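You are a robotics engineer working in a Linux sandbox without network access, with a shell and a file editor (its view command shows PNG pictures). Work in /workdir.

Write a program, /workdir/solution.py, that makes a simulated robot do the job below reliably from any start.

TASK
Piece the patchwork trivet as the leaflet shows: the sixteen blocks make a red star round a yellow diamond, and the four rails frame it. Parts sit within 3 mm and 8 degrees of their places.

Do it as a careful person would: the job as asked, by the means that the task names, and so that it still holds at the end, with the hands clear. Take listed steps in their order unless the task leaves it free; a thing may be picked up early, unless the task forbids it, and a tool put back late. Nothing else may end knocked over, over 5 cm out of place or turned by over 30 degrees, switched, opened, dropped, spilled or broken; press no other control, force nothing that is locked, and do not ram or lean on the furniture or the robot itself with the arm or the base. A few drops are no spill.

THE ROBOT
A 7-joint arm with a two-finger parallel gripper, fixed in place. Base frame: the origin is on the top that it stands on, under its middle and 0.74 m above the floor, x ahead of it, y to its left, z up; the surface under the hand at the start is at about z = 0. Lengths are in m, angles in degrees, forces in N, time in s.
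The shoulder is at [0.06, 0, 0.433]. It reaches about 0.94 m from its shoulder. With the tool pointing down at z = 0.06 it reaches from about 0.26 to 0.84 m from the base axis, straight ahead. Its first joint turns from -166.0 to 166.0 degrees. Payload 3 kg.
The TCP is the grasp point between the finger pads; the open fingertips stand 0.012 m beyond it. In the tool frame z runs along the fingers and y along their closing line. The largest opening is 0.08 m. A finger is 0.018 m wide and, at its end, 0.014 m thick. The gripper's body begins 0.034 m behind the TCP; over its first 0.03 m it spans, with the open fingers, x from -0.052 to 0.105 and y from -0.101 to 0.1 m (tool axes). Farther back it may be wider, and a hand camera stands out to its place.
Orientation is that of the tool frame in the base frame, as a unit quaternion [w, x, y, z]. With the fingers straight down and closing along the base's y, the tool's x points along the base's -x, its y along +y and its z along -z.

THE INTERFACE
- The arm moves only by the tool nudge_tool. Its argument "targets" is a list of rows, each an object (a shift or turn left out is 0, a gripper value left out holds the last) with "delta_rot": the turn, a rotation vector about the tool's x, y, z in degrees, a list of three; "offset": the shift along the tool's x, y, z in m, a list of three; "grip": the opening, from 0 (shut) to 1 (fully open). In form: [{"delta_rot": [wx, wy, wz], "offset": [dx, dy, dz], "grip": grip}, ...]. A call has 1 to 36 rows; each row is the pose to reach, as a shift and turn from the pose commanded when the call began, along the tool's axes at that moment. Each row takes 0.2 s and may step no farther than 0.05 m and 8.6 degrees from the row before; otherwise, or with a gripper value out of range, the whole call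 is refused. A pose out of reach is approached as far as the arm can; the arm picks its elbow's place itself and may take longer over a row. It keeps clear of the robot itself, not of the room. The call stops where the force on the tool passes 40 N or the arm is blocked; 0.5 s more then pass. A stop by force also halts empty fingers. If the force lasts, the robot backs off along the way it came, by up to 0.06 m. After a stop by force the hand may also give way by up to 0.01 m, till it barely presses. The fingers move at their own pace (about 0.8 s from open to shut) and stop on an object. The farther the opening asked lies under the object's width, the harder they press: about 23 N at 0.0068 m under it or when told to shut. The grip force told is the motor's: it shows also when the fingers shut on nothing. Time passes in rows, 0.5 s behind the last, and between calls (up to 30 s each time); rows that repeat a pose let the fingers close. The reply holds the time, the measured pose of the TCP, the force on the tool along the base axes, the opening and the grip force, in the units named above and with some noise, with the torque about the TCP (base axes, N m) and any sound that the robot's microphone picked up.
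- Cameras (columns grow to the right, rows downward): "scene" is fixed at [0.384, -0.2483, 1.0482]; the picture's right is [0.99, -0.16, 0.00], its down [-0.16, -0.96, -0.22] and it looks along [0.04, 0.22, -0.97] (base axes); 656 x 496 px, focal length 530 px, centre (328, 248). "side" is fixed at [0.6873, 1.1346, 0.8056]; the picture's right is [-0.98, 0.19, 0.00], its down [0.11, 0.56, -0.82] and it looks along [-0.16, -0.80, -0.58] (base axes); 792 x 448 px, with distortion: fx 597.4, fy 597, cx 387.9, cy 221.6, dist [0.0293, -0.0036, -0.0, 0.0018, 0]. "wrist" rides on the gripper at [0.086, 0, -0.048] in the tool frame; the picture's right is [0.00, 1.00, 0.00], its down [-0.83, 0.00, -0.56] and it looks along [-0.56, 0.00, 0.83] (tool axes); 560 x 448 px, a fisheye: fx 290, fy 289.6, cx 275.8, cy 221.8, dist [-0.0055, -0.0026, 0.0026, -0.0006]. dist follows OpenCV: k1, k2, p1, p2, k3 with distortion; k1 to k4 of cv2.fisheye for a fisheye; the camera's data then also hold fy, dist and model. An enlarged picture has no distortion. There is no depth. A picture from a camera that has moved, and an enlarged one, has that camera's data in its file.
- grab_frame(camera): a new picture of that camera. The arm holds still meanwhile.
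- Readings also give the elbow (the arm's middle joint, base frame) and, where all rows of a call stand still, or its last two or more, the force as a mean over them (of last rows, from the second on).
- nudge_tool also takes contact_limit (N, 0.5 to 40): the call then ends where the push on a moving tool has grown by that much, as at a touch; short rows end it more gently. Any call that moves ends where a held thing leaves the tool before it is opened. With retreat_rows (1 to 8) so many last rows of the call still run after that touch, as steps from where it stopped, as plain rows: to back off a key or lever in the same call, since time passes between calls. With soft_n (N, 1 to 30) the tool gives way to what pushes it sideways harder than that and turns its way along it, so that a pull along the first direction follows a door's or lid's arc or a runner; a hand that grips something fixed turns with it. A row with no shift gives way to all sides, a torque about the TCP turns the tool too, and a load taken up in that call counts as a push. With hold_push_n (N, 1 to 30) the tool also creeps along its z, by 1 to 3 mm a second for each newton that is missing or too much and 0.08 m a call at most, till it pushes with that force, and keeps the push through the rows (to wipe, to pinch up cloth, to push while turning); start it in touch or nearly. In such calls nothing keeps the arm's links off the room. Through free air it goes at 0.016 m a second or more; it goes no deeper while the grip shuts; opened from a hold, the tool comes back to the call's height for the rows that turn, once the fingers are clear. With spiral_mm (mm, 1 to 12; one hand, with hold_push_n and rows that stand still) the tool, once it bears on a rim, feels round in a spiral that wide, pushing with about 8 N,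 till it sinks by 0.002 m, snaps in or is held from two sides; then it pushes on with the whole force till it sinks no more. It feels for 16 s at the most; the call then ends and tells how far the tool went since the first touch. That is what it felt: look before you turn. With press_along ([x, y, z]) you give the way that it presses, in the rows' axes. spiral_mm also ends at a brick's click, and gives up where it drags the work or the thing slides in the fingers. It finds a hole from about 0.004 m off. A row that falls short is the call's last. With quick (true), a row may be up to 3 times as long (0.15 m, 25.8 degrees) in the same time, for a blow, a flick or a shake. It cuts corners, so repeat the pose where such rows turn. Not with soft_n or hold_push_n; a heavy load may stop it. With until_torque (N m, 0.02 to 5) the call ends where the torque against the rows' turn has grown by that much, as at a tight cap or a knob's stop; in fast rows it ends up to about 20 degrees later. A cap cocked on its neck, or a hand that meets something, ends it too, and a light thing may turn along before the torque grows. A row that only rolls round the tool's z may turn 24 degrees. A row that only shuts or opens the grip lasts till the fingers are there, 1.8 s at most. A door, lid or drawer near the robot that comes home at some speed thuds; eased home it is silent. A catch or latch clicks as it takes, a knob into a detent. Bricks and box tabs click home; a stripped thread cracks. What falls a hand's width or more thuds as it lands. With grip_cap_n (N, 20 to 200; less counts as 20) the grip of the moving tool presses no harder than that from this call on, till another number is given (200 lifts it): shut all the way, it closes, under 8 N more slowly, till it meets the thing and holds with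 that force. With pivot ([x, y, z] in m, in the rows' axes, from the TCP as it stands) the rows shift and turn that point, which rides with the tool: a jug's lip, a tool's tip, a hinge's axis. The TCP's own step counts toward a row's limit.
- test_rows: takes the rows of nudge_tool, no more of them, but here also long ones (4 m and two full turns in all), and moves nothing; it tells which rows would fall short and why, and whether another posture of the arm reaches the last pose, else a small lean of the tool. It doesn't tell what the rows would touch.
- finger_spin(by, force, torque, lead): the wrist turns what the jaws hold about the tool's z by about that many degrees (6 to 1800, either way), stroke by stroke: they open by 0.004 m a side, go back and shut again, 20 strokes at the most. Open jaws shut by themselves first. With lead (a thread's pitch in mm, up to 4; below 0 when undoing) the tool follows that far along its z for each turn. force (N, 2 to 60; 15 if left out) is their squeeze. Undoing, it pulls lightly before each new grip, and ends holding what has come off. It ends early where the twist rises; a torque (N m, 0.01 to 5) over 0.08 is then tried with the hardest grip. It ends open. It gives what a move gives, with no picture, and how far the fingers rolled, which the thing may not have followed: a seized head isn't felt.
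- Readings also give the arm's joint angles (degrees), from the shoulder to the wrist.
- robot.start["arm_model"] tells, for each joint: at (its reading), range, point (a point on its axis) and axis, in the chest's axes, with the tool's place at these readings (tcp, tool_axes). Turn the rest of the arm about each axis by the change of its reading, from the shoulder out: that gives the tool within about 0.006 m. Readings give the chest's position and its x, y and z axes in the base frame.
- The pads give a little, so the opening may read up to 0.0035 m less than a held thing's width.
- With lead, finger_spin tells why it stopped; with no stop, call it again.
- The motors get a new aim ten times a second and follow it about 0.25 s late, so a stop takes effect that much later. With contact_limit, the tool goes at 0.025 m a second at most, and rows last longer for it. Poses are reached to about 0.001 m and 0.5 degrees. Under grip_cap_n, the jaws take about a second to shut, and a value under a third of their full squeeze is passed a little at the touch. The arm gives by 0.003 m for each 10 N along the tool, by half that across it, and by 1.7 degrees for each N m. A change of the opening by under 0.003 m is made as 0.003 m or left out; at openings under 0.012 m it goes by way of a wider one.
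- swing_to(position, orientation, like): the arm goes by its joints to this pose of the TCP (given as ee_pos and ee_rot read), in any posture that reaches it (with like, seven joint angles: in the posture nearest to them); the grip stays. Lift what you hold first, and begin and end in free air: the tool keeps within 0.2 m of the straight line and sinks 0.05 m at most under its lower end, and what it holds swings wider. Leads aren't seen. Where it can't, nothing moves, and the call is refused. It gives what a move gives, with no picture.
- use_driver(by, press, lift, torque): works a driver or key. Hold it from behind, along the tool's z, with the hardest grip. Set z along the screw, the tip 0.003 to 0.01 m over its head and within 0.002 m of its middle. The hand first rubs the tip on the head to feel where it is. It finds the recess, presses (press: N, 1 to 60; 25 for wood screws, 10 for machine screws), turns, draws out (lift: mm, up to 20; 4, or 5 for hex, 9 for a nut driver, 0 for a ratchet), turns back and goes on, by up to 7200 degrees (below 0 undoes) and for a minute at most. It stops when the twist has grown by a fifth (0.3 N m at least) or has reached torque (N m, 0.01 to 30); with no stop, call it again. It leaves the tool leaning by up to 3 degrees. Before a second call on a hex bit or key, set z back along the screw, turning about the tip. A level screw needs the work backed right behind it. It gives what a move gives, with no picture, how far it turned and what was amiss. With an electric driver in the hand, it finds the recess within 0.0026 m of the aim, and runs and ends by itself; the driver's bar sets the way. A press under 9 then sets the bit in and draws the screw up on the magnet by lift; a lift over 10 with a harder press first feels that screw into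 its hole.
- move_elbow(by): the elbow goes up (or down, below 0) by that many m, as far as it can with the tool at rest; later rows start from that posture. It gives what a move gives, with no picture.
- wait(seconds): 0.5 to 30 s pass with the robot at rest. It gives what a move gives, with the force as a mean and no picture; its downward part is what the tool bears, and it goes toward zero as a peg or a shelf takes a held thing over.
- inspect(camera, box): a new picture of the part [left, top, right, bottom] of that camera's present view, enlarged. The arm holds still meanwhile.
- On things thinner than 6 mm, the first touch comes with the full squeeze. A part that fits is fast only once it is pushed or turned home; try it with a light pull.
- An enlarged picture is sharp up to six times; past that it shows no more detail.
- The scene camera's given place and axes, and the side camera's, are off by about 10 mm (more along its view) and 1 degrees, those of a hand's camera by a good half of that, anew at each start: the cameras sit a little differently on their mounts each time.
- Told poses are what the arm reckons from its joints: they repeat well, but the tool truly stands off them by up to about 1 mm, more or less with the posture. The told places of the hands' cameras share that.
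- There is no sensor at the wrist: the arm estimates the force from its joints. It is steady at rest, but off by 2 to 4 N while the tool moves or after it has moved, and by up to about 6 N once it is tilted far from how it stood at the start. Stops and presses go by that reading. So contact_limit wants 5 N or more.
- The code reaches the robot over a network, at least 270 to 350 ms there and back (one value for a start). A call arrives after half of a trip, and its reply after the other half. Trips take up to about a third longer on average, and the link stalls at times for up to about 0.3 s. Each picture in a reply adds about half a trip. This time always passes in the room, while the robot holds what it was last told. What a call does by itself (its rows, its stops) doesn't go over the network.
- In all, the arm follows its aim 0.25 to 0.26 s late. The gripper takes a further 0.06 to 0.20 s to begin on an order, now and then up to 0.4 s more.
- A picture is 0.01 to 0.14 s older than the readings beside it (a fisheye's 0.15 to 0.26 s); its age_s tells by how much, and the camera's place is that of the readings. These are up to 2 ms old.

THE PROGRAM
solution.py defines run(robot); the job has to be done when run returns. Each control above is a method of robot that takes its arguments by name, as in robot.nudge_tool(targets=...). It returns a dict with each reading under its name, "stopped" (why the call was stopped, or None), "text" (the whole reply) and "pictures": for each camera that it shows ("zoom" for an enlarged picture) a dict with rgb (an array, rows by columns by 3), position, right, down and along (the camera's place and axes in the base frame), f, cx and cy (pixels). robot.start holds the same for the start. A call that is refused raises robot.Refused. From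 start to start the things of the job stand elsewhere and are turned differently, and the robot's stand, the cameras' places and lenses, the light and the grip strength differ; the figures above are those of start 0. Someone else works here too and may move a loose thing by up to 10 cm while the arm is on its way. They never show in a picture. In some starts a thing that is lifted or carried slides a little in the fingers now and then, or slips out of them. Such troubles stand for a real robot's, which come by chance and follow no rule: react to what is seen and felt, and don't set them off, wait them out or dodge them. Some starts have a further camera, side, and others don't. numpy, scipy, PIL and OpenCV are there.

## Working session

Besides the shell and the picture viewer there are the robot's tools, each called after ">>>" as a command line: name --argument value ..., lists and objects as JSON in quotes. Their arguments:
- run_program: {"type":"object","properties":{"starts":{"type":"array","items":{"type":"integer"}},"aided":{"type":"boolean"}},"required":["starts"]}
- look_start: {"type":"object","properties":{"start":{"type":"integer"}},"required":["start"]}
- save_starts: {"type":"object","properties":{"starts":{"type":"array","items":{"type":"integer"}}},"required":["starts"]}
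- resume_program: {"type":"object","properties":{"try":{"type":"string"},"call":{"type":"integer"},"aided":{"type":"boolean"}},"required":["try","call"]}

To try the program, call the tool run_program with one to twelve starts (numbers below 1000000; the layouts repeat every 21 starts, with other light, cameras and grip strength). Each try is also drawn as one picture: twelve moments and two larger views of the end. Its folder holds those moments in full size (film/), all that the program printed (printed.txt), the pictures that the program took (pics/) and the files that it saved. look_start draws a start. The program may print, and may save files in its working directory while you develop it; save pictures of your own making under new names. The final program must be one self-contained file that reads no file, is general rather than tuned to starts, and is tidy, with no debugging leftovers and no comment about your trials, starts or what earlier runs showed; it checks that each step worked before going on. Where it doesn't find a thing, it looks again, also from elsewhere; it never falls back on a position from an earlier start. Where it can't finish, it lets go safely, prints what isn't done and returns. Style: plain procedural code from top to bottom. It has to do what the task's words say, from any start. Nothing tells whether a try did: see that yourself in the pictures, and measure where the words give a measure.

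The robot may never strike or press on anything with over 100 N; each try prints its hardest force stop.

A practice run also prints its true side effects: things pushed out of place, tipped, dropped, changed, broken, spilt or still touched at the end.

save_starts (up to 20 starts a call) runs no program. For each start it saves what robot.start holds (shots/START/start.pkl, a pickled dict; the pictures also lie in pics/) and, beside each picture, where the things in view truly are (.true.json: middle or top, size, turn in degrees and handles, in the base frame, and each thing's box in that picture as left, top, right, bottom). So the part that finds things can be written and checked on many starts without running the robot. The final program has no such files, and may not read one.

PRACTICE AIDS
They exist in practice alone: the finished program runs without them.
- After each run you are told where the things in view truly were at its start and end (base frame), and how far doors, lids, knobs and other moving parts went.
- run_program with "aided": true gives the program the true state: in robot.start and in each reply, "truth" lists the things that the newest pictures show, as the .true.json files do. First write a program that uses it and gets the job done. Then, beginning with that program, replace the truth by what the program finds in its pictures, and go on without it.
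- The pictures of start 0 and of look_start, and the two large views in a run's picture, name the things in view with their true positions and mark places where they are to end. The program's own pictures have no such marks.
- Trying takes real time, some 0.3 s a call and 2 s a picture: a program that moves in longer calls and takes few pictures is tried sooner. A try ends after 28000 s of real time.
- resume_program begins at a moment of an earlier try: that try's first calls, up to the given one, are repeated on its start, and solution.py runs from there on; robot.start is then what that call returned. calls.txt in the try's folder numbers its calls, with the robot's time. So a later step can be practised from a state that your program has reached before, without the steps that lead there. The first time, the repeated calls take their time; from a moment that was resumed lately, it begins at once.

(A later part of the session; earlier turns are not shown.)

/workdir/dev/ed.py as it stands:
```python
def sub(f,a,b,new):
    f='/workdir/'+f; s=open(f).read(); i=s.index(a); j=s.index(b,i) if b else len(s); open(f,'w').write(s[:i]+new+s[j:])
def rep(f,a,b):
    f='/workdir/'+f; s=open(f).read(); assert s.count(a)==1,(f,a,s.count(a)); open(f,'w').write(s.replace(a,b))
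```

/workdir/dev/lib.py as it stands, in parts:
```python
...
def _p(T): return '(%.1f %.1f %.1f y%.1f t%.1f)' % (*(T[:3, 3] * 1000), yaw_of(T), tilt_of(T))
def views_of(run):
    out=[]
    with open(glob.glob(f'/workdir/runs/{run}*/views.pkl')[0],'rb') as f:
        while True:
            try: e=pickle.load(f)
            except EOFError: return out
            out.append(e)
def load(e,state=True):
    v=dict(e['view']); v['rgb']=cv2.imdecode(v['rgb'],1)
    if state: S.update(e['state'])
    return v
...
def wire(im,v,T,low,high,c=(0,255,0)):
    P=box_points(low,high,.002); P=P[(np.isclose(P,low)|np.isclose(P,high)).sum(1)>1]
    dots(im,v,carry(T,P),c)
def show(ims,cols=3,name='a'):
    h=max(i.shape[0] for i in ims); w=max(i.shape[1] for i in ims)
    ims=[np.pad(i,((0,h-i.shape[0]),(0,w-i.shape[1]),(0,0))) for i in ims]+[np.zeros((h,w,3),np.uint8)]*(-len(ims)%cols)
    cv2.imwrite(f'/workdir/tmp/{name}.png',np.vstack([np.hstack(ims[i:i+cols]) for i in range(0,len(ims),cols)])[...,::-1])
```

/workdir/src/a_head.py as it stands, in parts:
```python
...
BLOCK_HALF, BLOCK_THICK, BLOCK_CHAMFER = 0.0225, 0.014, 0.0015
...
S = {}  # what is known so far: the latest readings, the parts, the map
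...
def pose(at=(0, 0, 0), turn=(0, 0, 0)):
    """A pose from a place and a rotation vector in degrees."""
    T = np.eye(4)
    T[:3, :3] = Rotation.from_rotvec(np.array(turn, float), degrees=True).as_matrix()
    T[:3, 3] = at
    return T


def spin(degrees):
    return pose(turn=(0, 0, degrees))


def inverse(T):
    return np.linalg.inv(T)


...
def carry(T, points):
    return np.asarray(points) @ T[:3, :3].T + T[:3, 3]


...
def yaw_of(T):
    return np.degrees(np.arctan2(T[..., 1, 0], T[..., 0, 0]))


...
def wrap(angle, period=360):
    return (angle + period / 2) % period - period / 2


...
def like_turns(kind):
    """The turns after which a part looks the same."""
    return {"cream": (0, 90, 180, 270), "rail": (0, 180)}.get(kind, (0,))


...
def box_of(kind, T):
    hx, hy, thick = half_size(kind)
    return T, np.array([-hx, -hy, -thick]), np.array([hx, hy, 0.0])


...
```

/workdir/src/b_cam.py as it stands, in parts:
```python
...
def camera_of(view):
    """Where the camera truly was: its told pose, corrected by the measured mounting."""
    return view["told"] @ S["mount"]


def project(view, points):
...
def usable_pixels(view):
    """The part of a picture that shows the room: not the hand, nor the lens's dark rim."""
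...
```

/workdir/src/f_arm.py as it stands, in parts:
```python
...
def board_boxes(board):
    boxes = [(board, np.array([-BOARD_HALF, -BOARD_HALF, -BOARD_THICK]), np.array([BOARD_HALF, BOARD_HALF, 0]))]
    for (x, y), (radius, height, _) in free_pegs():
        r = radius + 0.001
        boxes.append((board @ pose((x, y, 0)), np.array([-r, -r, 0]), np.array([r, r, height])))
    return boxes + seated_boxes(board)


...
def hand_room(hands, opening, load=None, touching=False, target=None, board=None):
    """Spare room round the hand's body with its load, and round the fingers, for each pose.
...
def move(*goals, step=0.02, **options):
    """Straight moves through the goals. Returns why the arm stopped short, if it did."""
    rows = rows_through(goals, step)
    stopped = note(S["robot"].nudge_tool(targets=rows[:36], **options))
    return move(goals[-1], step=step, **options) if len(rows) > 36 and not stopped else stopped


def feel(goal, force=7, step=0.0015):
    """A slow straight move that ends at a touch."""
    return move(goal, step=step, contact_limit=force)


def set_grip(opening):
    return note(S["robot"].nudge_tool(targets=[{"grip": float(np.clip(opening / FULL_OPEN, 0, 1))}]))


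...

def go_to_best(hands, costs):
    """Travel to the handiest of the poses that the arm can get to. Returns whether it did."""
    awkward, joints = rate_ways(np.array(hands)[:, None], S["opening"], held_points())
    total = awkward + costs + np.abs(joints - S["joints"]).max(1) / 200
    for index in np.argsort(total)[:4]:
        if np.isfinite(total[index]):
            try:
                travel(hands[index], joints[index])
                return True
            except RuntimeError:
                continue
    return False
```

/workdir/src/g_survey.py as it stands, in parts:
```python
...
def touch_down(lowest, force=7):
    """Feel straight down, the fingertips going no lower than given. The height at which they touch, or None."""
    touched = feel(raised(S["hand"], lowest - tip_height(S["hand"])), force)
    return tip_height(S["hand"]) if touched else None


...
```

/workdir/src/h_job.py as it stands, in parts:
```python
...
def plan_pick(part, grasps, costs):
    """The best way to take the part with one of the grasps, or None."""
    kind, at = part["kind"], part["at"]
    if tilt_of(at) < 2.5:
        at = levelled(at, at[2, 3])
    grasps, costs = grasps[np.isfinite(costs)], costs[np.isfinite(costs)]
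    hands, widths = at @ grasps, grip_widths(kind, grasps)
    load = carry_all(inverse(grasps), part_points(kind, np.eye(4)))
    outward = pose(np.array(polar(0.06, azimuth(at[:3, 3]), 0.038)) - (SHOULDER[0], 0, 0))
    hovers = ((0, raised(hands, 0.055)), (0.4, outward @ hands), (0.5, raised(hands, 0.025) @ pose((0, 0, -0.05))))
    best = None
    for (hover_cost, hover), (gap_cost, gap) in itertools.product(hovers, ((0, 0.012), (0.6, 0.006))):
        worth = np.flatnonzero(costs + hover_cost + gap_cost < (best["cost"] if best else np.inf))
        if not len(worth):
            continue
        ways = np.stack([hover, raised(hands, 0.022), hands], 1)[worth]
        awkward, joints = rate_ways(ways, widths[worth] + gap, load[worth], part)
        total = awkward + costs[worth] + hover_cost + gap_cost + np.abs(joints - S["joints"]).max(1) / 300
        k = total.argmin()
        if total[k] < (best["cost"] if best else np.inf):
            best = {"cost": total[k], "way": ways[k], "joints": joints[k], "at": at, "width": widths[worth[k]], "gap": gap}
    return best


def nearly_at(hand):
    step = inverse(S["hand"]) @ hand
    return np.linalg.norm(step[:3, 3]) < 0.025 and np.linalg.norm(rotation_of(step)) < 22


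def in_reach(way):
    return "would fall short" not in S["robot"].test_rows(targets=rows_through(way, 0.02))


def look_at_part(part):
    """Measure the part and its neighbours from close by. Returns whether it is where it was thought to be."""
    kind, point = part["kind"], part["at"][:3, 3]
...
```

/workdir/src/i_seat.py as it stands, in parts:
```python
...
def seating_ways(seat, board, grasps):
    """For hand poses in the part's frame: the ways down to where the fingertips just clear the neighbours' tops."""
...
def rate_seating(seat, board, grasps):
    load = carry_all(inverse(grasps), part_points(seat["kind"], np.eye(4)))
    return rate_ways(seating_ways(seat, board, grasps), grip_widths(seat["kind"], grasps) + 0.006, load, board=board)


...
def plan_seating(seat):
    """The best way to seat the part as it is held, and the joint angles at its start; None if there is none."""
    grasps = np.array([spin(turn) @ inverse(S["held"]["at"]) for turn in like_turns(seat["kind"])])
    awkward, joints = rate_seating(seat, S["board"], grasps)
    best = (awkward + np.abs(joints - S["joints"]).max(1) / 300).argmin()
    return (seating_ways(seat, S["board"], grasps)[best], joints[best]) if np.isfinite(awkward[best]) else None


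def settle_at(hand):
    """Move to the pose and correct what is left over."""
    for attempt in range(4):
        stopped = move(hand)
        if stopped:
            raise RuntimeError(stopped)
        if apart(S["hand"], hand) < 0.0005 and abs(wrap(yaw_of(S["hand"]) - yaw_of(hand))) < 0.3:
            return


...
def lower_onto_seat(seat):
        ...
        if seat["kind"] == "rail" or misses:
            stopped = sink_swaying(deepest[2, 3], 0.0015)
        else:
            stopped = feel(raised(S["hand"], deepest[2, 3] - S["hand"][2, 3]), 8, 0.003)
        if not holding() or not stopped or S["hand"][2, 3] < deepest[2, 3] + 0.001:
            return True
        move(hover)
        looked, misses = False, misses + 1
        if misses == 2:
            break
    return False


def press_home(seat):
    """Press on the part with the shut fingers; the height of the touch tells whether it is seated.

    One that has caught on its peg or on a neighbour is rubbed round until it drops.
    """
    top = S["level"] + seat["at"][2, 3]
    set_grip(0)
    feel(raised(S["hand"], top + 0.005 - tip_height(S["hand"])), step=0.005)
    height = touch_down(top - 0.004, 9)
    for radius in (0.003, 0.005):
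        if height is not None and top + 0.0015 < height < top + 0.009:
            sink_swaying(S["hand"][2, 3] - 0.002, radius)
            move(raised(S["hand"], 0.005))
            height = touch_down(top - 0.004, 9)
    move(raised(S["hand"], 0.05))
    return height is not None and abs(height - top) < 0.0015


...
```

```bash
cd /workdir && awk '/15, .cream/{f=1} f{print; n++} n>48{exit}' runs/023_start35/out.txt | cut -c1-170; echo; awk '/=, 4,|=., 4,/{f=1} f{print; n++} n>14{exit}' runs/023_start46/out.txt | cut -c1-170
```

```text
 790|  724 fill ('=========', 15, 'cream')
 791|  724 pick ('cream', '(706.4 213.2 20.6 y43.5 t0.0)')
 796|  730 look_at_part -> (True, 'v71', '(705.7 213.0 21.9 y43.5 t0.0)', '0.15')
 804|  741 close_on -> (True, '(705.5 212.7 22.3 y43.5 t0.0)')
 806|  743 pick -> (True, 0.0437, '(704.9 212.9 83.2 y-136.4 t0.1)', '(0.1 -0.0 7.0 r[  -0.   -0. -180.])')
 808|  744 STOPPED the held thing left the tool; the commanded pose is now the measured one (639.1 183.4 79.8 y-166.7 t10.3) [0.8, 0.6, -0.4]
 808|  744 swing raised RuntimeError('the held thing left the tool; the commanded pose is now the measured one')
 808|  744 travel failed the held thing left the tool; the commanded pose is now the measured one (305.6 -22.6 68.3 y45.1 t0.0) [ 11.  31.  -2. 150. 140.   2.   3.]
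 808|  744 lower_onto_seat raised RuntimeError('the held thing left the tool; the commanded pose is now the measured one')
 808|  744 recover (639.1 183.4 79.8 y-166.7 t10.3)
 809|  746 search_near (('cream',), array([640.1, 186. ,  79.8]))
 812|  748 search_near -> ('v72', ['cream(651.5 202.9 22.0 y17.4 t0.0)'])
 812|  748 pick ('cream', '(651.5 202.9 22.0 y17.4 t0.0)')
 815|  750 look_at_part -> (True, 'v73', '(651.8 203.1 22.4 y17.1 t0.0)', '0.15')
 825|  761 close_on -> (True, '(651.5 203.0 22.7 y17.1 t0.0)')
 827|  763 pick -> (True, 0.0437, '(651.5 203.2 83.8 y-162.6 t0.0)', '(0.0 -0.0 6.7 r[  -0.   -0. -180.])')
 834|  769 measure_grip (0.0 -0.0 6.7 r[  -0.   -0. -180.])
 837|  769 measure_grip -> (True, 'v74', '(0.1 -0.2 6.7 r[   0.2    0.2 -179.7])')
 838|  769 board_is_there -> (True, 'v75', '(403.3 -22.1 11.3 y-135.0 t0.0)')
 844|  776 measure_grip (0.1 -0.2 6.7 r[   0.2    0.2 -179.7])
 845|  776 measure_grip -> (True, 'v76', '(0.3 -0.1 6.7 r[  -0.5    0.1 -179.7])')
 847|  776 board_is_there -> (True, 'v77', '(403.3 -22.5 11.3 y-135.2 t0.0)')
 853|  782 measure_grip (0.3 -0.1 6.7 r[  -0.5    0.1 -179.7])
 855|  782 measure_grip -> (True, 'v78', '(0.1 -0.2 6.7 r[   0.2    0.2 -179.7])')
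 856|  782 board_is_there -> (True, 'v79', '(403.5 -21.8 11.3 y-135.1 t0.0)')
 862|  789 measure_grip (0.1 -0.2 6.7 r[   0.2    0.2 -179.7])
 863|  789 measure_grip -> (True, 'v80', '(0.3 -0.1 6.7 r[  -0.5    0.1 -179.8])')
 865|  789 board_is_there -> (True, 'v81', '(403.3 -22.8 11.3 y-135.2 t0.0)')
 871|  795 measure_grip (0.3 -0.1 6.7 r[  -0.5    0.1 -179.8])
 872|  795 measure_grip -> (True, 'v82', '(0.1 -0.2 6.7 r[   0.2    0.2 -179.8])')
 874|  795 board_is_there -> (True, 'v83', '(403.4 -22.0 11.3 y-135.1 t0.0)')
 880|  802 measure_grip (0.1 -0.2 6.7 r[   0.2    0.2 -179.8])
 882|  802 measure_grip -> (True, 'v84', '(0.3 -0.1 6.7 r[  -0.5    0.1 -179.8])')
 883|  802 board_is_there -> (True, 'v85', '(403.4 -22.9 11.3 y-135.2 t0.0)')
 890|  808 measure_grip (0.3 -0.1 6.7 r[  -0.5    0.1 -179.8])
 891|  808 measure_grip -> (True, 'v86', '(0.1 -0.2 6.7 r[   0.2    0.2 -179.8])')
 893|  808 board_is_there -> (True, 'v87', '(403.4 -22.1 11.3 y-135.1 t0.0)')
 899|  814 measure_grip (0.1 -0.2 6.7 r[   0.2    0.2 -179.8])
 901|  814 measure_grip -> (True, 'v88', '(0.3 -0.1 6.7 r[  -0.5    0.1 -179.8])')
 902|  814 board_is_there -> (True, 'v89', '(403.4 -22.8 11.3 y-135.2 t0.0)')
 909|  821 measure_grip (0.3 -0.1 6.7 r[  -0.5    0.1 -179.8])
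 911|  821 measure_grip -> (True, 'v90', '(0.1 -0.2 6.7 r[   0.2    0.1 -179.9])')
 912|  821 board_is_there -> (True, 'v91', '(403.4 -22.2 11.3 y-135.1 t0.0)')
 919|  827 measure_grip (0.1 -0.2 6.7 r[   0.2    0.1 -179.9])
 920|  827 measure_grip -> (True, 'v92', '(0.3 -0.1 6.7 r[  -0.5    0.1 -179.8])')
 922|  827 board_is_there -> (True, 'v93', '(403.4 -22.8 11.3 y-135.2 t0.0)')
 922|  827 lower_onto_seat -> (False, '(305.7 -21.7 67.7 y-135.3 t0.3)', '(-0.5 0.2 35.7 y90.1 t0.4)')
 922|  827 set_aside (305.7 -21.7 67.7 y-135.3 t0.3)
 940|  844 set_aside -> ('(353.3 202.0 76.1 y-30.0 t0.4)', 'cream', '(354.0 202.8 14.5 y150.1 t0.0)')

 250|  225 fill ('=========', 4, 'red')
 251|  225 pick ('red', '(737.7 127.0 22.9 y11.7 t0.0)')
 255|  229 look_at_part -> (True, 'v35', '(738.1 127.8 23.3 y12.6 t0.0)', '0.13')
 265|  240 close_on -> (True, '(738.2 127.2 22.7 y12.6 t0.0)')
 267|  241 pick -> (True, 0.0437, '(737.6 128.1 85.1 y102.7 t0.1)', '(-0.2 0.0 6.2 r[ -0.   0. -90.])')
 274|  247 measure_grip (-0.2 0.0 6.2 r[ -0.   0. -90.])
 276|  247 measure_grip -> (True, 'v36', '(0.0 -0.1 6.2 r[ -0.1  -0.2 -90.2])')
 278|  247 board_is_there -> (True, 'v37', '(535.6 46.3 11.6 y-132.3 t0.0)')
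 283|  254 lower_onto_seat -> (True, '(599.1 81.4 38.5 y-42.2 t0.1)', '(0.2 0.3 6.7 y-0.0 t0.1)')
 290|  261 touch_down -> None
 293|  262 let_go -> (False, 'v37')
 293|  262 find_board_again 
 301|  267 board_is_there -> (True, 'v39', '(535.3 46.3 11.6 y-132.4 t0.0)')
 301|  267 find_board_again -> (535.3 46.3 11.6 y-132.4 t0.0)
 301|  267 search_near (('red',), array([598.8,  81.8,  25.6]))
```

```bash
cd /workdir && cat dev/t41.py; python dev/t41.py 023_start35 97 98 99 128 129 130 131 151 156
```

```text
exec(open('/workdir/dev/lib.py').read())
V=views_of(sys.argv[1])
ims=[]
for n in map(int,sys.argv[2:]):
    v=load(V[n]); print(n,V[n]['by'],v['rgb'].shape,_p(S['board']),[int(s['filled']) for s in S['seats']])
    ims.append(v['rgb'])
show(ims)
97 view_from_above (560, 560, 3) (403.3 -21.9 11.3 y-135.1 t0.0) [1, 1, 1, 1, 1, 1, 1, 1, 1, 1, 1, 1, 1, 1, 1, 0, 0, 0, 0, 0]
98 view_from_above (560, 560, 3) (403.3 -21.9 11.3 y-135.1 t0.0) [1, 1, 1, 1, 1, 1, 1, 1, 1, 1, 1, 1, 1, 1, 1, 0, 0, 0, 0, 0]
99 view_from_above (560, 560, 3) (403.3 -21.9 11.3 y-135.1 t0.0) [1, 1, 1, 1, 1, 1, 1, 1, 1, 1, 1, 1, 1, 1, 1, 0, 0, 0, 0, 0]
128 view_from_above (560, 560, 3) (403.0 -22.0 11.3 y-134.9 t0.0) [1, 1, 1, 1, 1, 1, 1, 1, 1, 1, 1, 1, 1, 1, 1, 0, 0, 0, 0, 0]
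129 look_at_part (560, 560, 3) (403.0 -22.0 11.3 y-134.9 t0.0) [1, 1, 1, 1, 1, 1, 1, 1, 1, 1, 1, 1, 1, 1, 1, 0, 0, 0, 0, 0]
130 look_at_part (560, 560, 3) (403.0 -22.0 11.3 y-134.9 t0.0) [1, 1, 1, 1, 1, 1, 1, 1, 1, 1, 1, 1, 1, 1, 1, 0, 0, 0, 0, 0]
131 view_from_above (560, 560, 3) (403.0 -22.0 11.3 y-134.9 t0.0) [1, 1, 1, 1, 1, 1, 1, 1, 1, 1, 1, 1, 1, 1, 1, 0, 0, 0, 0, 0]
151 view_from_above (560, 560, 3) (402.9 -22.0 11.3 y-134.9 t0.0) [1, 1, 1, 1, 1, 1, 1, 1, 1, 1, 1, 1, 1, 1, 1, 0, 0, 0, 0, 0]
156 view_from_above (560, 560, 3) (402.9 -22.0 11.3 y-134.9 t0.0) [1, 1, 1, 1, 1, 1, 1, 1, 1, 1, 1, 1, 1, 1, 1, 0, 0, 0, 0, 0]
```

View /workdir/tmp/a.png

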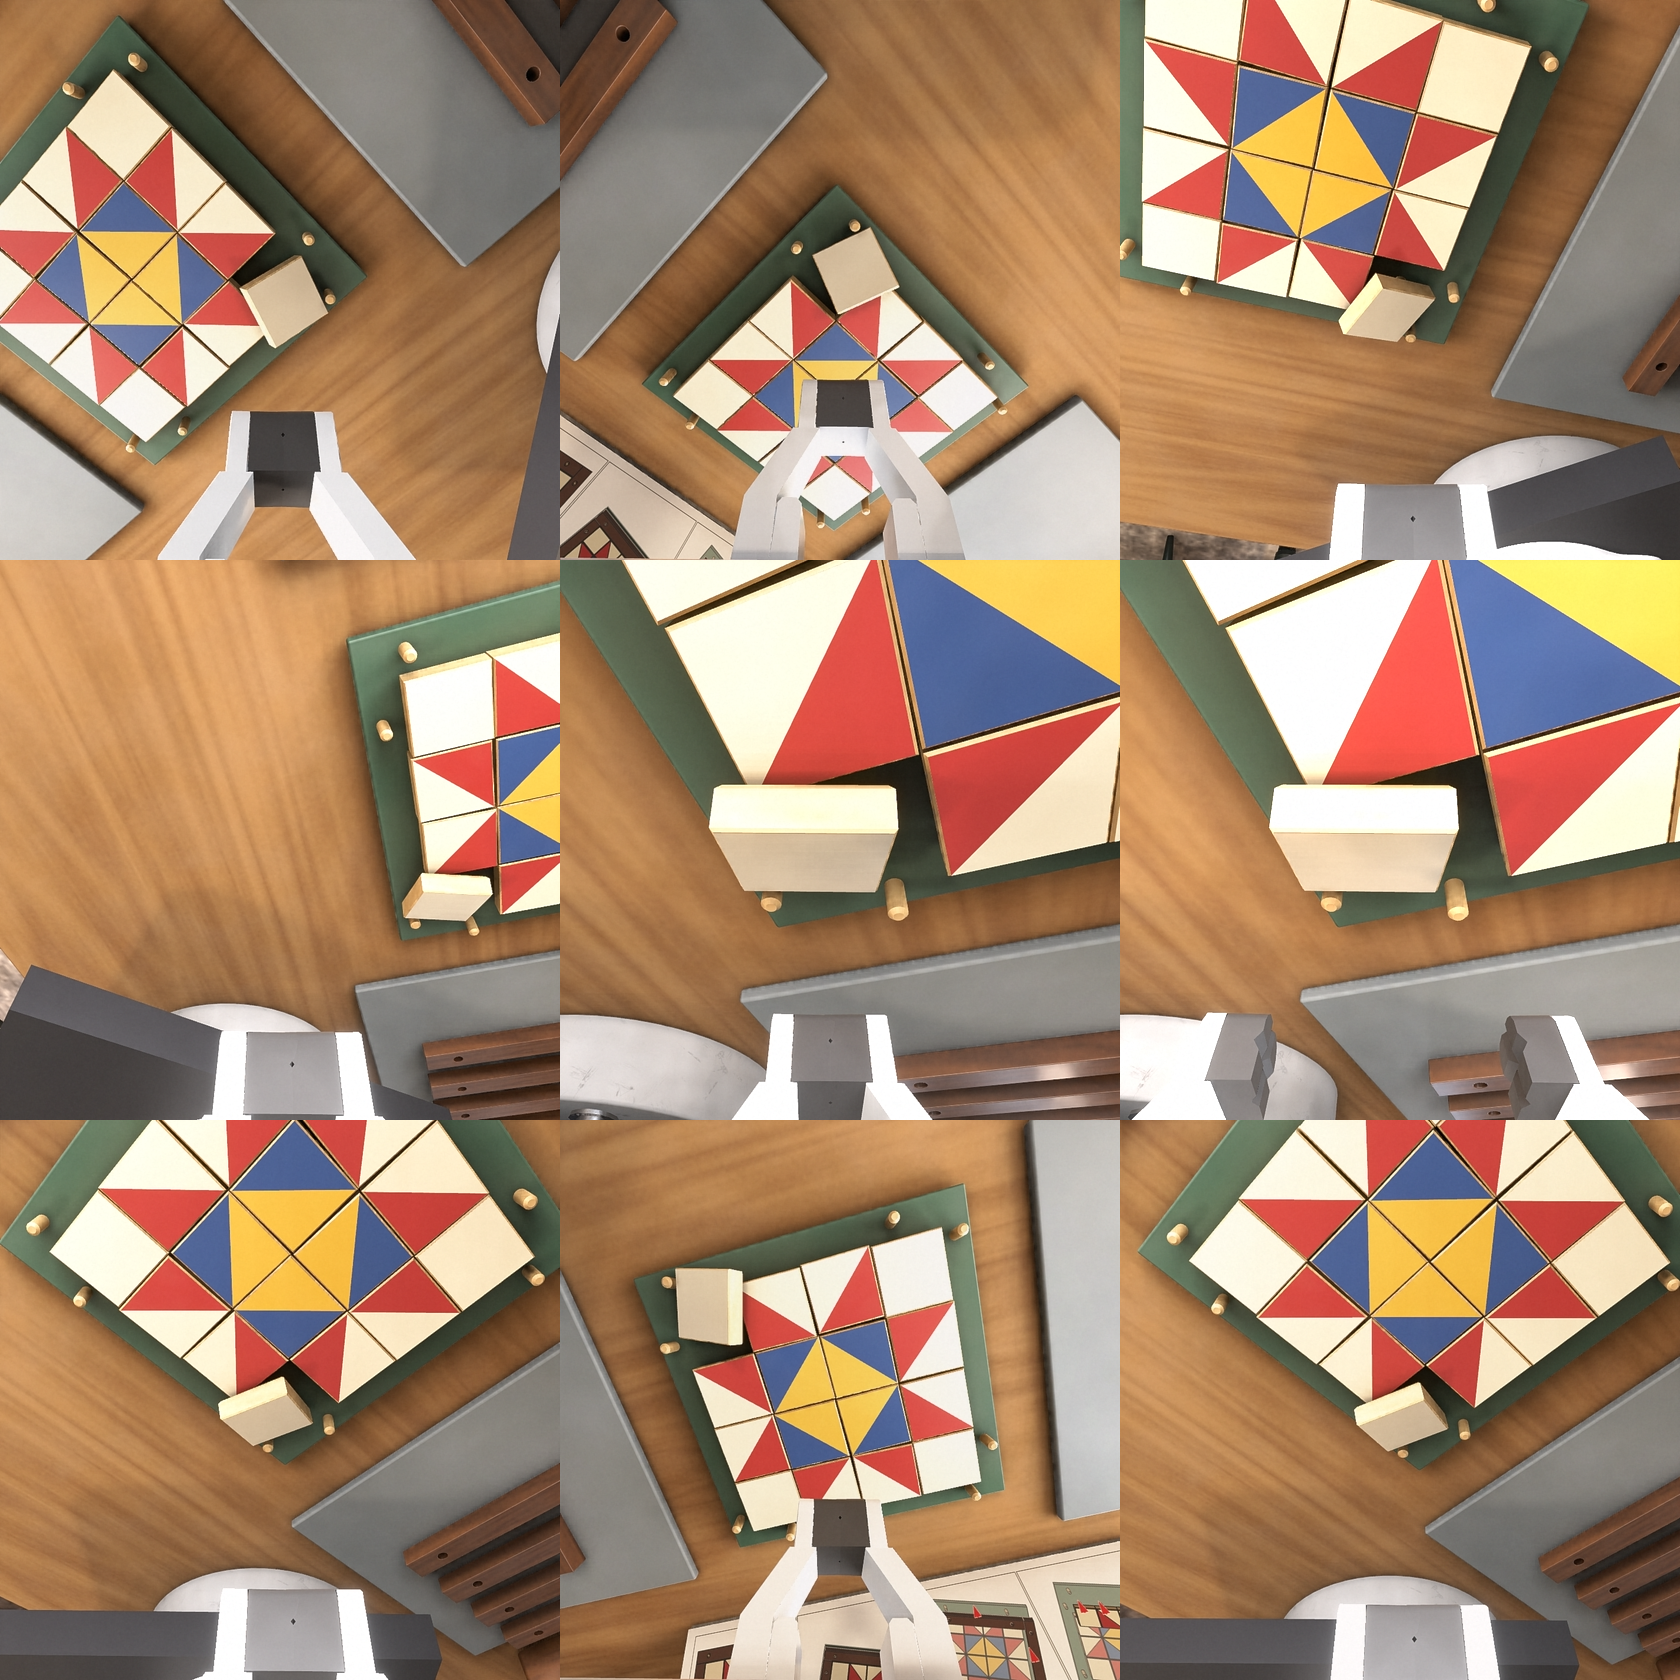

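```bash
cd /workdir && awk '/=, 4,|=., 4,/{f=1} f{n++; if(n>14)print} n>28{exit}' runs/023_start46/out.txt | cut -c1-170; cat > dev/t57.py <<'E'
exec(open('/workdir/dev/lib.py').read())
S.update(pickle.load(open('runs/023_start35/S.pkl','rb'))); V=views_of('023_start35'); np.set_printoptions(precision=2)
for n in (76,77,78,79,80):
    load(V[n]); seat=S['seats'][15]
    grasps = np.array([spin(turn) @ inverse(S["held"]["at"]) for turn in like_turns(seat["kind"])])
    a,j=rate_seating(seat,S['board'],grasps); w=seating_ways(seat,S['board'],grasps)
    print(n,_p(S['hand']),S['joints'].round(),yaw_of(w[:,0]).round(),a,np.abs(j-S['joints']).max(1)/300,hand_room(w[:,-1],.051)[1]*1000)
E
python dev/t57.py; awk '/14, .red/{f=1} f{print; n++} n>6{exit}' runs/023_start40/out.txt | cut -c1-170;  awk '/ 9, .blue/{f=1} f{print; n++} n>12{exit}' runs/023_start29/out.txt | cut -c1-170
```

```text
 301|  267 search_near (('red',), array([598.8,  81.8,  25.6]))
 304|  269 search_near -> ('v40', ['red(605.1 81.5 32.5 y-132.2 t0.0)'])
 304|  269 find_board_again 
 312|  275 board_is_there -> (True, 'v42', '(535.3 46.3 11.6 y-132.3 t0.0)')
 312|  275 find_board_again -> (535.3 46.3 11.6 y-132.3 t0.0)
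 312|  275 move_out ('red', '(605.1 81.5 32.5 y-132.2 t0.0)')
 313|  275 pick ('red', '(605.1 81.5 32.5 y-132.2 t0.0)')
 319|  280 look_at_part -> (True, 'v43', '(600.2 81.2 26.9 y-132.3 t0.0)', '0.14')
 333|  293 close_on -> (True, '(599.5 81.8 25.7 y-132.3 t0.0)')
 335|  295 pick -> (True, 0.0437, '(599.6 81.0 87.5 y-42.3 t0.0)', '(-0.0 0.0 5.8 r[  0.  -0. -90.])')
 335|  295 set_aside (599.6 81.0 87.5 y-42.3 t0.0)
 349|  306 set_aside -> ('(435.2 221.2 75.1 y-30.0 t0.2)', 'red', '(435.6 221.8 14.6 y-120.0 t0.0)')
 350|  306 pick ('red', '(435.6 221.8 14.6 y-120.0 t0.0)')
 353|  308 look_at_part -> (True, 'v44', '(436.9 221.6 15.8 y-119.9 t0.0)', '0.12')
 362|  319 close_on -> (True, '(435.9 222.1 14.4 y-119.9 t0.0)')
76 (305.9 -21.7 67.3 y-135.4 t0.2) [  10.   31.   -2.  150.  140.    2. -176.] [ 135. -135.  -45.   45.] [ inf 2.34  inf 2.31] [0.59 0.   0.59 0.93] [-0.95  0.72 -1.17  0.85]
77 (305.9 -21.7 67.4 y-135.4 t0.2) [  10.   31.   -2.  150.  140.    2. -176.] [ 135. -135.  -45.   45.] [ inf 2.3   inf 2.34] [0.59 0.93 0.59 0.6 ] [-0.83  0.74 -1.25  0.84]
78 (305.3 -22.8 68.0 y44.7 t0.3) [ 12.  31.  -4. 151. 140.   3.   5.] [ 135. -135.  -45.   45.] [ inf 2.3   inf 2.34] [0.5  0.93 0.5  0.01] [-0.83  0.74 -1.25  0.84]
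79 (305.3 -22.7 68.0 y44.7 t0.3) [ 12.  31.  -4. 151. 140.   3.   5.] [ 135. -135.  -45.   45.] [ inf 2.33  inf 2.31] [0.5  0.6  0.5  0.93] [-0.95  0.72 -1.16  0.85]
80 (306.0 -21.5 67.8 y-135.5 t0.3) [  11.   31.   -2.  151.  139.    2. -174.] [ 135. -135.  -45.   45.] [ inf 2.33  inf 2.31] [0.58 0.01 0.58 0.93] [-0.95  0.72 -1.16  0.85]
 686|  624 fill ('=========', 14, 'red')
 686|  624 pick ('red', '(633.3 246.5 22.0 y71.8 t0.0)')
 693|  632 look_at_part -> (True, 'v67', '(631.8 247.1 23.2 y71.6 t0.0)', '0.13')
 720|  641 close_on -> (False, '(632.1 247.0 22.8 y71.6 t0.0)')
 721|  643 find_board_again 
 728|  649 board_is_there -> (True, 'v69', '(394.9 -56.4 11.5 y-138.8 t0.0)')
 728|  649 find_board_again -> (394.9 -56.4 11.5 y-138.8 t0.0)
 513|  465 fill ('=========', 9, 'blue')
 513|  465 pick ('blue', '(272.0 -85.3 22.3 y132.5 t0.0)')
 519|  472 look_at_part -> (True, 'v52', '(272.1 -84.7 22.4 y132.6 t0.0)', '0.14')
 519|  472 pick -> (False, 0.0, '(265.1 -91.1 83.6 y42.3 t0.2)', None)
 520|  472 move_out ('blue', '(302.1 -83.7 21.9 y137.3 t0.0)')
 521|  472 pick ('blue', '(302.1 -83.7 21.9 y137.3 t0.0)')
 532|  483 look_at_part -> (False, 'v53', '(302.1 -83.7 21.9 y137.3 t0.0)', '0.22')
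 535|  486 look_at_part -> (False, 'v54', '(302.1 -83.7 21.9 y137.3 t0.0)', '0.22')
 536|  488 search_near (('blue',), array([302.1, -83.7,  21.9]))
 552|  506 search_near -> ('v57', ['blue(272.2 -84.8 22.5 y132.6 t0.0)', 'rail(280.1 -156.7 21.2 y-46.0 t0.0)'])
 552|  506 pick -> (False, 0.0, '(402.9 -141.5 260.9 y-30.2 t0.1)', None)
 553|  506 pick ('blue', '(272.2 -84.8 22.5 y132.6 t0.0)')
 560|  514 look_at_part -> (True, 'v58', '(272.1 -84.8 22.6 y132.5 t0.0)', '0.15')
```

```bash
cd /workdir && for r in 29 35 40; do grep -B8 -A9 "MISS" runs/023_start$r/out.txt | cut -c1-150; echo; done
```

```text
1070|  938 look_at_part -> (True, 'v89', '(207.9 -227.2 22.5 y-45.8 t0.0)', '0.18')
1079|  950 close_on -> (True, '(208.0 -227.4 22.6 y-45.8 t0.0)')
1082|  952 pick -> (True, 0.0211, '(241.2 -277.8 65.3 y-45.9 t0.0)', '(-0.1 -0.0 5.7 r[-0.  0.  0.])')
1089|  958 posture differs [ 14.  30.  -0. 158.  -0.  -8. -40.] [ 14.  30.   4. 158.  16.  -8. -53.]
1089|  958 measure_grip (-0.1 -0.0 5.7 r[-0.  0.  0.])
1091|  958 measure_grip -> (True, 'v90', '(-0.6 -0.1 5.9 r[ 0.   0.2 -0.2])')
1093|  958 board_is_there -> (True, 'v91', '(486.0 34.3 11.2 y-125.2 t0.0)')
1094|  960 sink_swaying (np.float64(38.1), 0.0015)
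1111|  967 sink_swaying -> ('MISS', '(394.5 83.9 43.3 y-125.1 t0.3)', [-3.5, -1.5, 3.3])
1115|  969 measure_grip (-0.6 -0.1 5.9 r[ 0.   0.2 -0.2])
1116|  969 measure_grip -> (True, 'v92', '(-0.5 -0.1 5.9 r[-0.   2.2  0. ])')
1118|  969 board_is_there -> (True, 'v93', '(486.0 34.3 11.2 y-125.1 t0.0)')
1121|  972 sink_swaying (np.float64(38.4), 0.0015)
1139|  980 sink_swaying -> (None, '(394.2 85.0 38.6 y-125.3 t1.9)', [-0.9, -0.7, -0.8])
1139|  980 lower_onto_seat -> (True, '(394.2 85.0 38.6 y-125.3 t1.9)', '(0.1 0.4 7.4 y179.8 t0.4)')
1153|  988 touch_down -> 25.6
1156|  989 let_go -> (np.True_, 'v93')
1156|  989 fill ('=========', 19, 'rail')

1534| 1380 look_at_part -> (True, 'v177', '(137.6 -275.9 21.5 y-44.5 t0.0)', '0.19')
1543| 1391 close_on -> (True, '(136.6 -275.0 22.4 y-44.5 t0.0)')
1545| 1393 pick -> (True, 0.021, '(94.2 -234.1 81.8 y135.2 t0.0)', '(-60.4 0.0 5.6 r[  -0.   -0. -180.])')
1548| 1395 swing raised Refused('it found no way there; nothing moved')
1559| 1404 measure_grip (-60.4 0.0 5.6 r[  -0.   -0. -180.])
1560| 1404 measure_grip -> (True, 'v178', '(-61.8 -0.3 5.6 r[  0.4  -0.  179.8])')
1562| 1404 board_is_there -> (True, 'v179', '(403.4 -22.1 11.3 y-135.2 t0.0)')
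1566| 1408 sink_swaying (np.float64(38.1), 0.0015)
1581| 1415 sink_swaying -> ('MISS', '(366.0 86.7 44.0 y45.2 t0.5)', [0.2, 1.5, -1.1])
1583| 1416 measure_grip (-61.8 -0.3 5.6 r[  0.4  -0.  179.8])
1585| 1416 measure_grip -> (True, 'v180', '(-61.3 -0.4 5.8 r[ -0.4  -0.  179.8])')
1586| 1416 board_is_there -> (True, 'v181', '(403.5 -21.9 11.3 y-135.3 t0.0)')
1589| 1420 sink_swaying (np.float64(38.1), 0.0015)
1609| 1427 sink_swaying -> (None, '(365.9 87.2 37.5 y44.9 t0.2)', [0.7, 1.4, -1.3])
1609| 1427 lower_onto_seat -> (True, '(365.9 87.2 37.5 y44.9 t0.2)', '(-0.1 0.4 6.6 y-180.0 t0.1)')
1621| 1434 touch_down -> 25.4
1624| 1436 let_go -> (np.True_, 'v181')
1624| 1436 fill ('=========', 19, 'rail')

1038|  878 pick ('rail', '(84.1 -357.2 20.0 y-45.1 t0.0)')
1044|  886 look_at_part -> (True, 'v88', '(85.6 -356.7 21.6 y-44.9 t0.0)', '0.14')
1052|  895 close_on -> (True, '(84.9 -356.0 22.8 y-44.9 t0.0)')
1055|  897 pick -> (True, 0.0213, '(85.5 -356.0 80.8 y135.3 t0.3)', '(0.2 -0.0 5.4 r[   0.   -0. -180.])')
1059|  901 measure_grip (0.2 -0.0 5.4 r[   0.   -0. -180.])
1061|  901 measure_grip -> (True, 'v89', '(-0.3 -0.1 5.6 r[   0.2    0.  -179.9])')
1062|  901 board_is_there -> (True, 'v90', '(396.1 -55.9 11.5 y-138.9 t0.0)')
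1067|  907 sink_swaying (np.float64(38.4), 0.0015)
1080|  913 sink_swaying -> ('MISS', '(324.7 -133.0 44.3 y131.2 t0.1)', [-0.5, 0.4, -0.1])
1083|  914 measure_grip (-0.3 -0.1 5.6 r[   0.2    0.  -179.9])
1084|  914 measure_grip -> (True, 'v91', '(-0.8 -0.1 5.8 r[  -0.2   -0.  -180. ])')
1086|  914 board_is_there -> (True, 'v92', '(396.0 -55.9 11.5 y-138.9 t0.0)')
1090|  918 sink_swaying (np.float64(38.4), 0.0015)
1113|  926 sink_swaying -> (None, '(325.1 -132.5 40.1 y131.2 t0.6)', [-1.8, -0.9, 4.1])
1113|  926 lower_onto_seat -> (True, '(325.1 -132.5 40.1 y131.2 t0.6)', '(-0.7 0.1 8.7 y-179.8 t0.4)')
1127|  934 touch_down -> 25.6
1129|  936 let_go -> (np.True_, 'v92')
1132|  938 board_is_there -> (True, 'v93', '(395.6 -56.6 11.5 y-138.9 t0.0)')
```

```bash
cd /workdir && python - <<'E'
exec(open('/workdir/dev/ed.py').read())
sub('src/f_arm.py','def feel(goal','def set_grip(','''def feel(goal, force=7, step=0.0012):
    """A slow straight move that ends at a touch. Returns whether there was one: felt, or shown by the hand staying above the goal."""
    return bool(move(goal, step=step, contact_limit=force)) or S["hand"][2, 3] > goal[2, 3] + 0.0025


''')
rep('src/i_seat.py','''    height = touch_down(top - 0.004, 9)
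    for radius''','''    height = touch_down(top - 0.005, 9)
    for radius''')
rep('src/i_seat.py','''            height = touch_down(top - 0.004, 9)''','''            height = touch_down(top - 0.005, 9)''')
sub('src/h_job.py','def nearly_at(hand):','def in_reach(','')
rep('src/f_arm.py','def go_to_best(hands, costs):','''def nearly_at(hand):
    step = inverse(S["hand"]) @ hand
    return np.linalg.norm(step[..., :3, 3], axis=-1) + 0.06 * np.abs(step - np.eye(4))[..., :3, :3].max((-2, -1)) < 0.028


def detour(hands, joints):
    """What it costs to get to each pose; staying where the hand is counts as a gain."""
    return np.where(nearly_at(hands), -0.5, np.abs(joints - S["joints"]).max(1) / 300)


def go_to_best(hands, costs):''')
rep('src/h_job.py','hover_cost + gap_cost + np.abs(joints - S["joints"]).max(1) / 300','hover_cost + gap_cost + detour(ways[:, 0], joints)')
sub('src/i_seat.py','''    best = (awkward + np.abs(joints - S["joints"]).max(1) / 300).argmin()''','def settle_at','''    ways = seating_ways(seat, S["board"], grasps)
    best = (awkward + detour(ways[:, 0], joints)).argmin()
    return (ways[best], joints[best]) if np.isfinite(awkward[best]) else None


''')
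rep('src/f_arm.py','''    return np.linalg.norm(step[..., :3, 3], axis=-1) + 0.06 * np.abs(step - np.eye(4))[..., :3, :3].max((-2, -1)) < 0.028
''','''    return (np.linalg.norm(step[..., :3, 3], axis=-1) < 0.025) & (Rotation.from_matrix(step[..., :3, :3]).magnitude() < np.radians(22))
''')
rep('src/i_seat.py','if misses == 2:','if misses == 3:')
E
cat > src/e_tumbled.py <<'E'
# ---------------------------------------------------------------- a block that has tumbled, and leans or stands on an edge

CORNERS = np.array(list(itertools.product((-1, 1), repeat=3)))
CORNER_PAIRS = np.array([(a, b) for a, b in itertools.combinations(range(8), 2) if a ^ b in (1, 2, 4)])
DIRECTIONS = 12


def strange_edges(view):
    """For each direction, every pixel's distance from the nearest edge of that direction that no known thing explains."""
    rgb = cv2.GaussianBlur(np.sqrt(view["rgb"] * np.float32(255)), (0, 0), 1.0)
    dx, dy = cv2.Sobel(rgb, -1, 1, 0), cv2.Sobel(rgb, -1, 0, 1)
    edges = (cv2.Canny(dx.astype(np.int16), dy.astype(np.int16), 14, 30, L2gradient=True) > 0) & (usable_pixels(view) > 0)
    angle = np.degrees(np.arctan2(2 * (dx * dy).sum(2), (dx * dx - dy * dy).sum(2))) / 2 + 90
    known = np.zeros(edges.shape, np.uint8)
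    for T, low, high in board_boxes(S["board"]) + [box_of(part["kind"], part["at"]) for part in S["parts"]]:
        corners = project(view, carry(T, np.where(CORNERS > 0, high, low))).clip(-2e4, 2e4).round().astype(np.int32)
        top = [pair for pair in CORNER_PAIRS if (CORNERS[pair, 2] > 0).all()]
        cv2.polylines(known, list(corners[top + [(3, 5)]]), False, 1, 5)
    edges &= known == 0
    return np.array([cv2.distanceTransform(np.uint8(~edges | (abs(wrap(angle - 180 * k / DIRECTIONS, 180)) > 16)), cv2.DIST_L2, 3)
                     for k in range(DIRECTIONS)])


def outline_score(view, distances, centres, turns, tolerance):
    """For blocks at these centres and turns: the share of their visible edges that lie on strange edges of the picture."""
    half = np.array([BLOCK_HALF, BLOCK_HALF, BLOCK_THICK / 2]) - 0.0004
    axes, eye = turns.as_matrix(), camera_of(view)[:3, 3]
    corners = project(view, centres[:, None] + (CORNERS * half) @ axes.transpose(0, 2, 1))
    local_eye = ((eye - centres)[:, None] @ axes)[:, 0]
    faces = CORNERS[CORNER_PAIRS].mean(1)
    visible = (local_eye[:, None] * faces > half).any(2)
    a, b = corners[:, CORNER_PAIRS[:, 0]], corners[:, CORNER_PAIRS[:, 1]]
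    weight = visible * np.linalg.norm(b - a, axis=2)
    direction = np.round(np.arctan2((b - a)[..., 1], (b - a)[..., 0]) / np.pi * DIRECTIONS).astype(int) % DIRECTIONS
    pixels = tolerance * view["focal"][0] / np.linalg.norm(local_eye, axis=1, keepdims=True)
    score = 0
    for share in (0.15, 0.5, 0.85):
        u, v = np.moveaxis((a + share * (b - a) + 0.5).astype(int).clip(0, np.array(distances.shape[:0:-1]) - 1), -1, 0)
        score = score + (weight / (1 + (distances[direction, v, u] / pixels) ** 2)).sum(1)
    return score / (3 * weight.sum(1))


def tumbled_block(views, point, half):
    """The pose of a block in any attitude that the views agree on within half of the point, and its score.

    Random poses are scored, and the best of them are varied by ever smaller steps.
    """
    random, maps = np.random.default_rng(0), [strange_edges(view) for view in views]
    centres = point * (1, 1, 0) + random.uniform((-half, -half, 0.01), (half, half, 0.045), (150000, 3))
    turns = Rotation.from_quat(random.normal(size=(len(centres), 4)))
    for step, keep in zip(np.geomspace(0.006, 0.0005, 12), np.geomspace(3000, 20, 12).astype(int)):
        scores = np.mean([outline_score(view, m, centres, turns, max(0.7 * step, 0.001)) for view, m in zip(views, maps)], 0)
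        best = np.argsort(-scores)[:keep]
        found = centres[best[0]], turns[best[0]], scores[best[0]]
        best = np.resize(best, max(5 * keep, 3000))
        noise = random.normal(size=(len(best), 6)) * (np.arange(len(best)) >= keep)[:, None] * step / 2
        centres, turns = centres[best] + noise[:, :3], Rotation.from_rotvec(noise[:, 3:] / 0.02) * turns[best]
    T = pose(found[0], found[1].as_rotvec(degrees=True))
    return T @ pose(turn=(180 * (T[2, 2] < 0), 0, 0)) @ pose((0, 0, BLOCK_THICK / 2)), found[2]


E
cat > dev/t58.py <<'E'
exec(open('/workdir/dev/lib.py').read())
# tumbled-block search on logged views: RUN:n,n,n[:half]
ims=[]
for arg in sys.argv[1:]:
    run,ns,*h=arg.split(':'); V=views_of(run); ns=[int(n) for n in ns.split(',')]
    views=[load(V[n]) for n in ns[::-1]][::-1]; pt=np.array(V[ns[0]]['args'][0]); t=time.time()
    T,s=tumbled_block(views,pt,float(h[0]) if h else .07); print(arg,_p(T),round(s,2),'%.1fs'%(time.time()-t))
    for v in views[:3]:
        im=v['rgb'].copy(); im[strange_edges(v).min(0)==0]=(0,0,255); wire(im,v,*box_of('cream',T))
        c=project(v,T[:3,3]).astype(int); x0,y0=np.clip(c-130,0,300); ims.append(cv2.resize(im[y0:y0+260,x0:x0+260],None,fx=1.3,fy=1.3))
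    ims+= [ims[-1]*0]*(3-len(views[:3]))
show(ims,3)
E
python dev/t58.py 023_start35:97,98,99 023_start35:116,117,118:0.14 023_start35:131,132,133 023_start47:63,64,65
```

```text
023_start35:97,98,99 (296.9 -10.9 33.6 y115.6 t25.8) 0.69 1.9s
023_start35:116,117,118:0.14 (297.0 -10.9 33.3 y26.0 t25.6) 0.73 1.9s
023_start35:131,132,133 (297.3 -10.7 33.3 y115.6 t24.3) 0.65 1.7sTraceback (most recent call last):
  File "/workdir/dev/t58.py", line 6, in <module>
    views=[load(V[n]) for n in ns[::-1]][::-1]; pt=np.array(V[ns[0]]['args'][0]); t=time.time()
                                                            ~~~~~~~~~~~~~~~~^^^
IndexError: tuple index out of range
```

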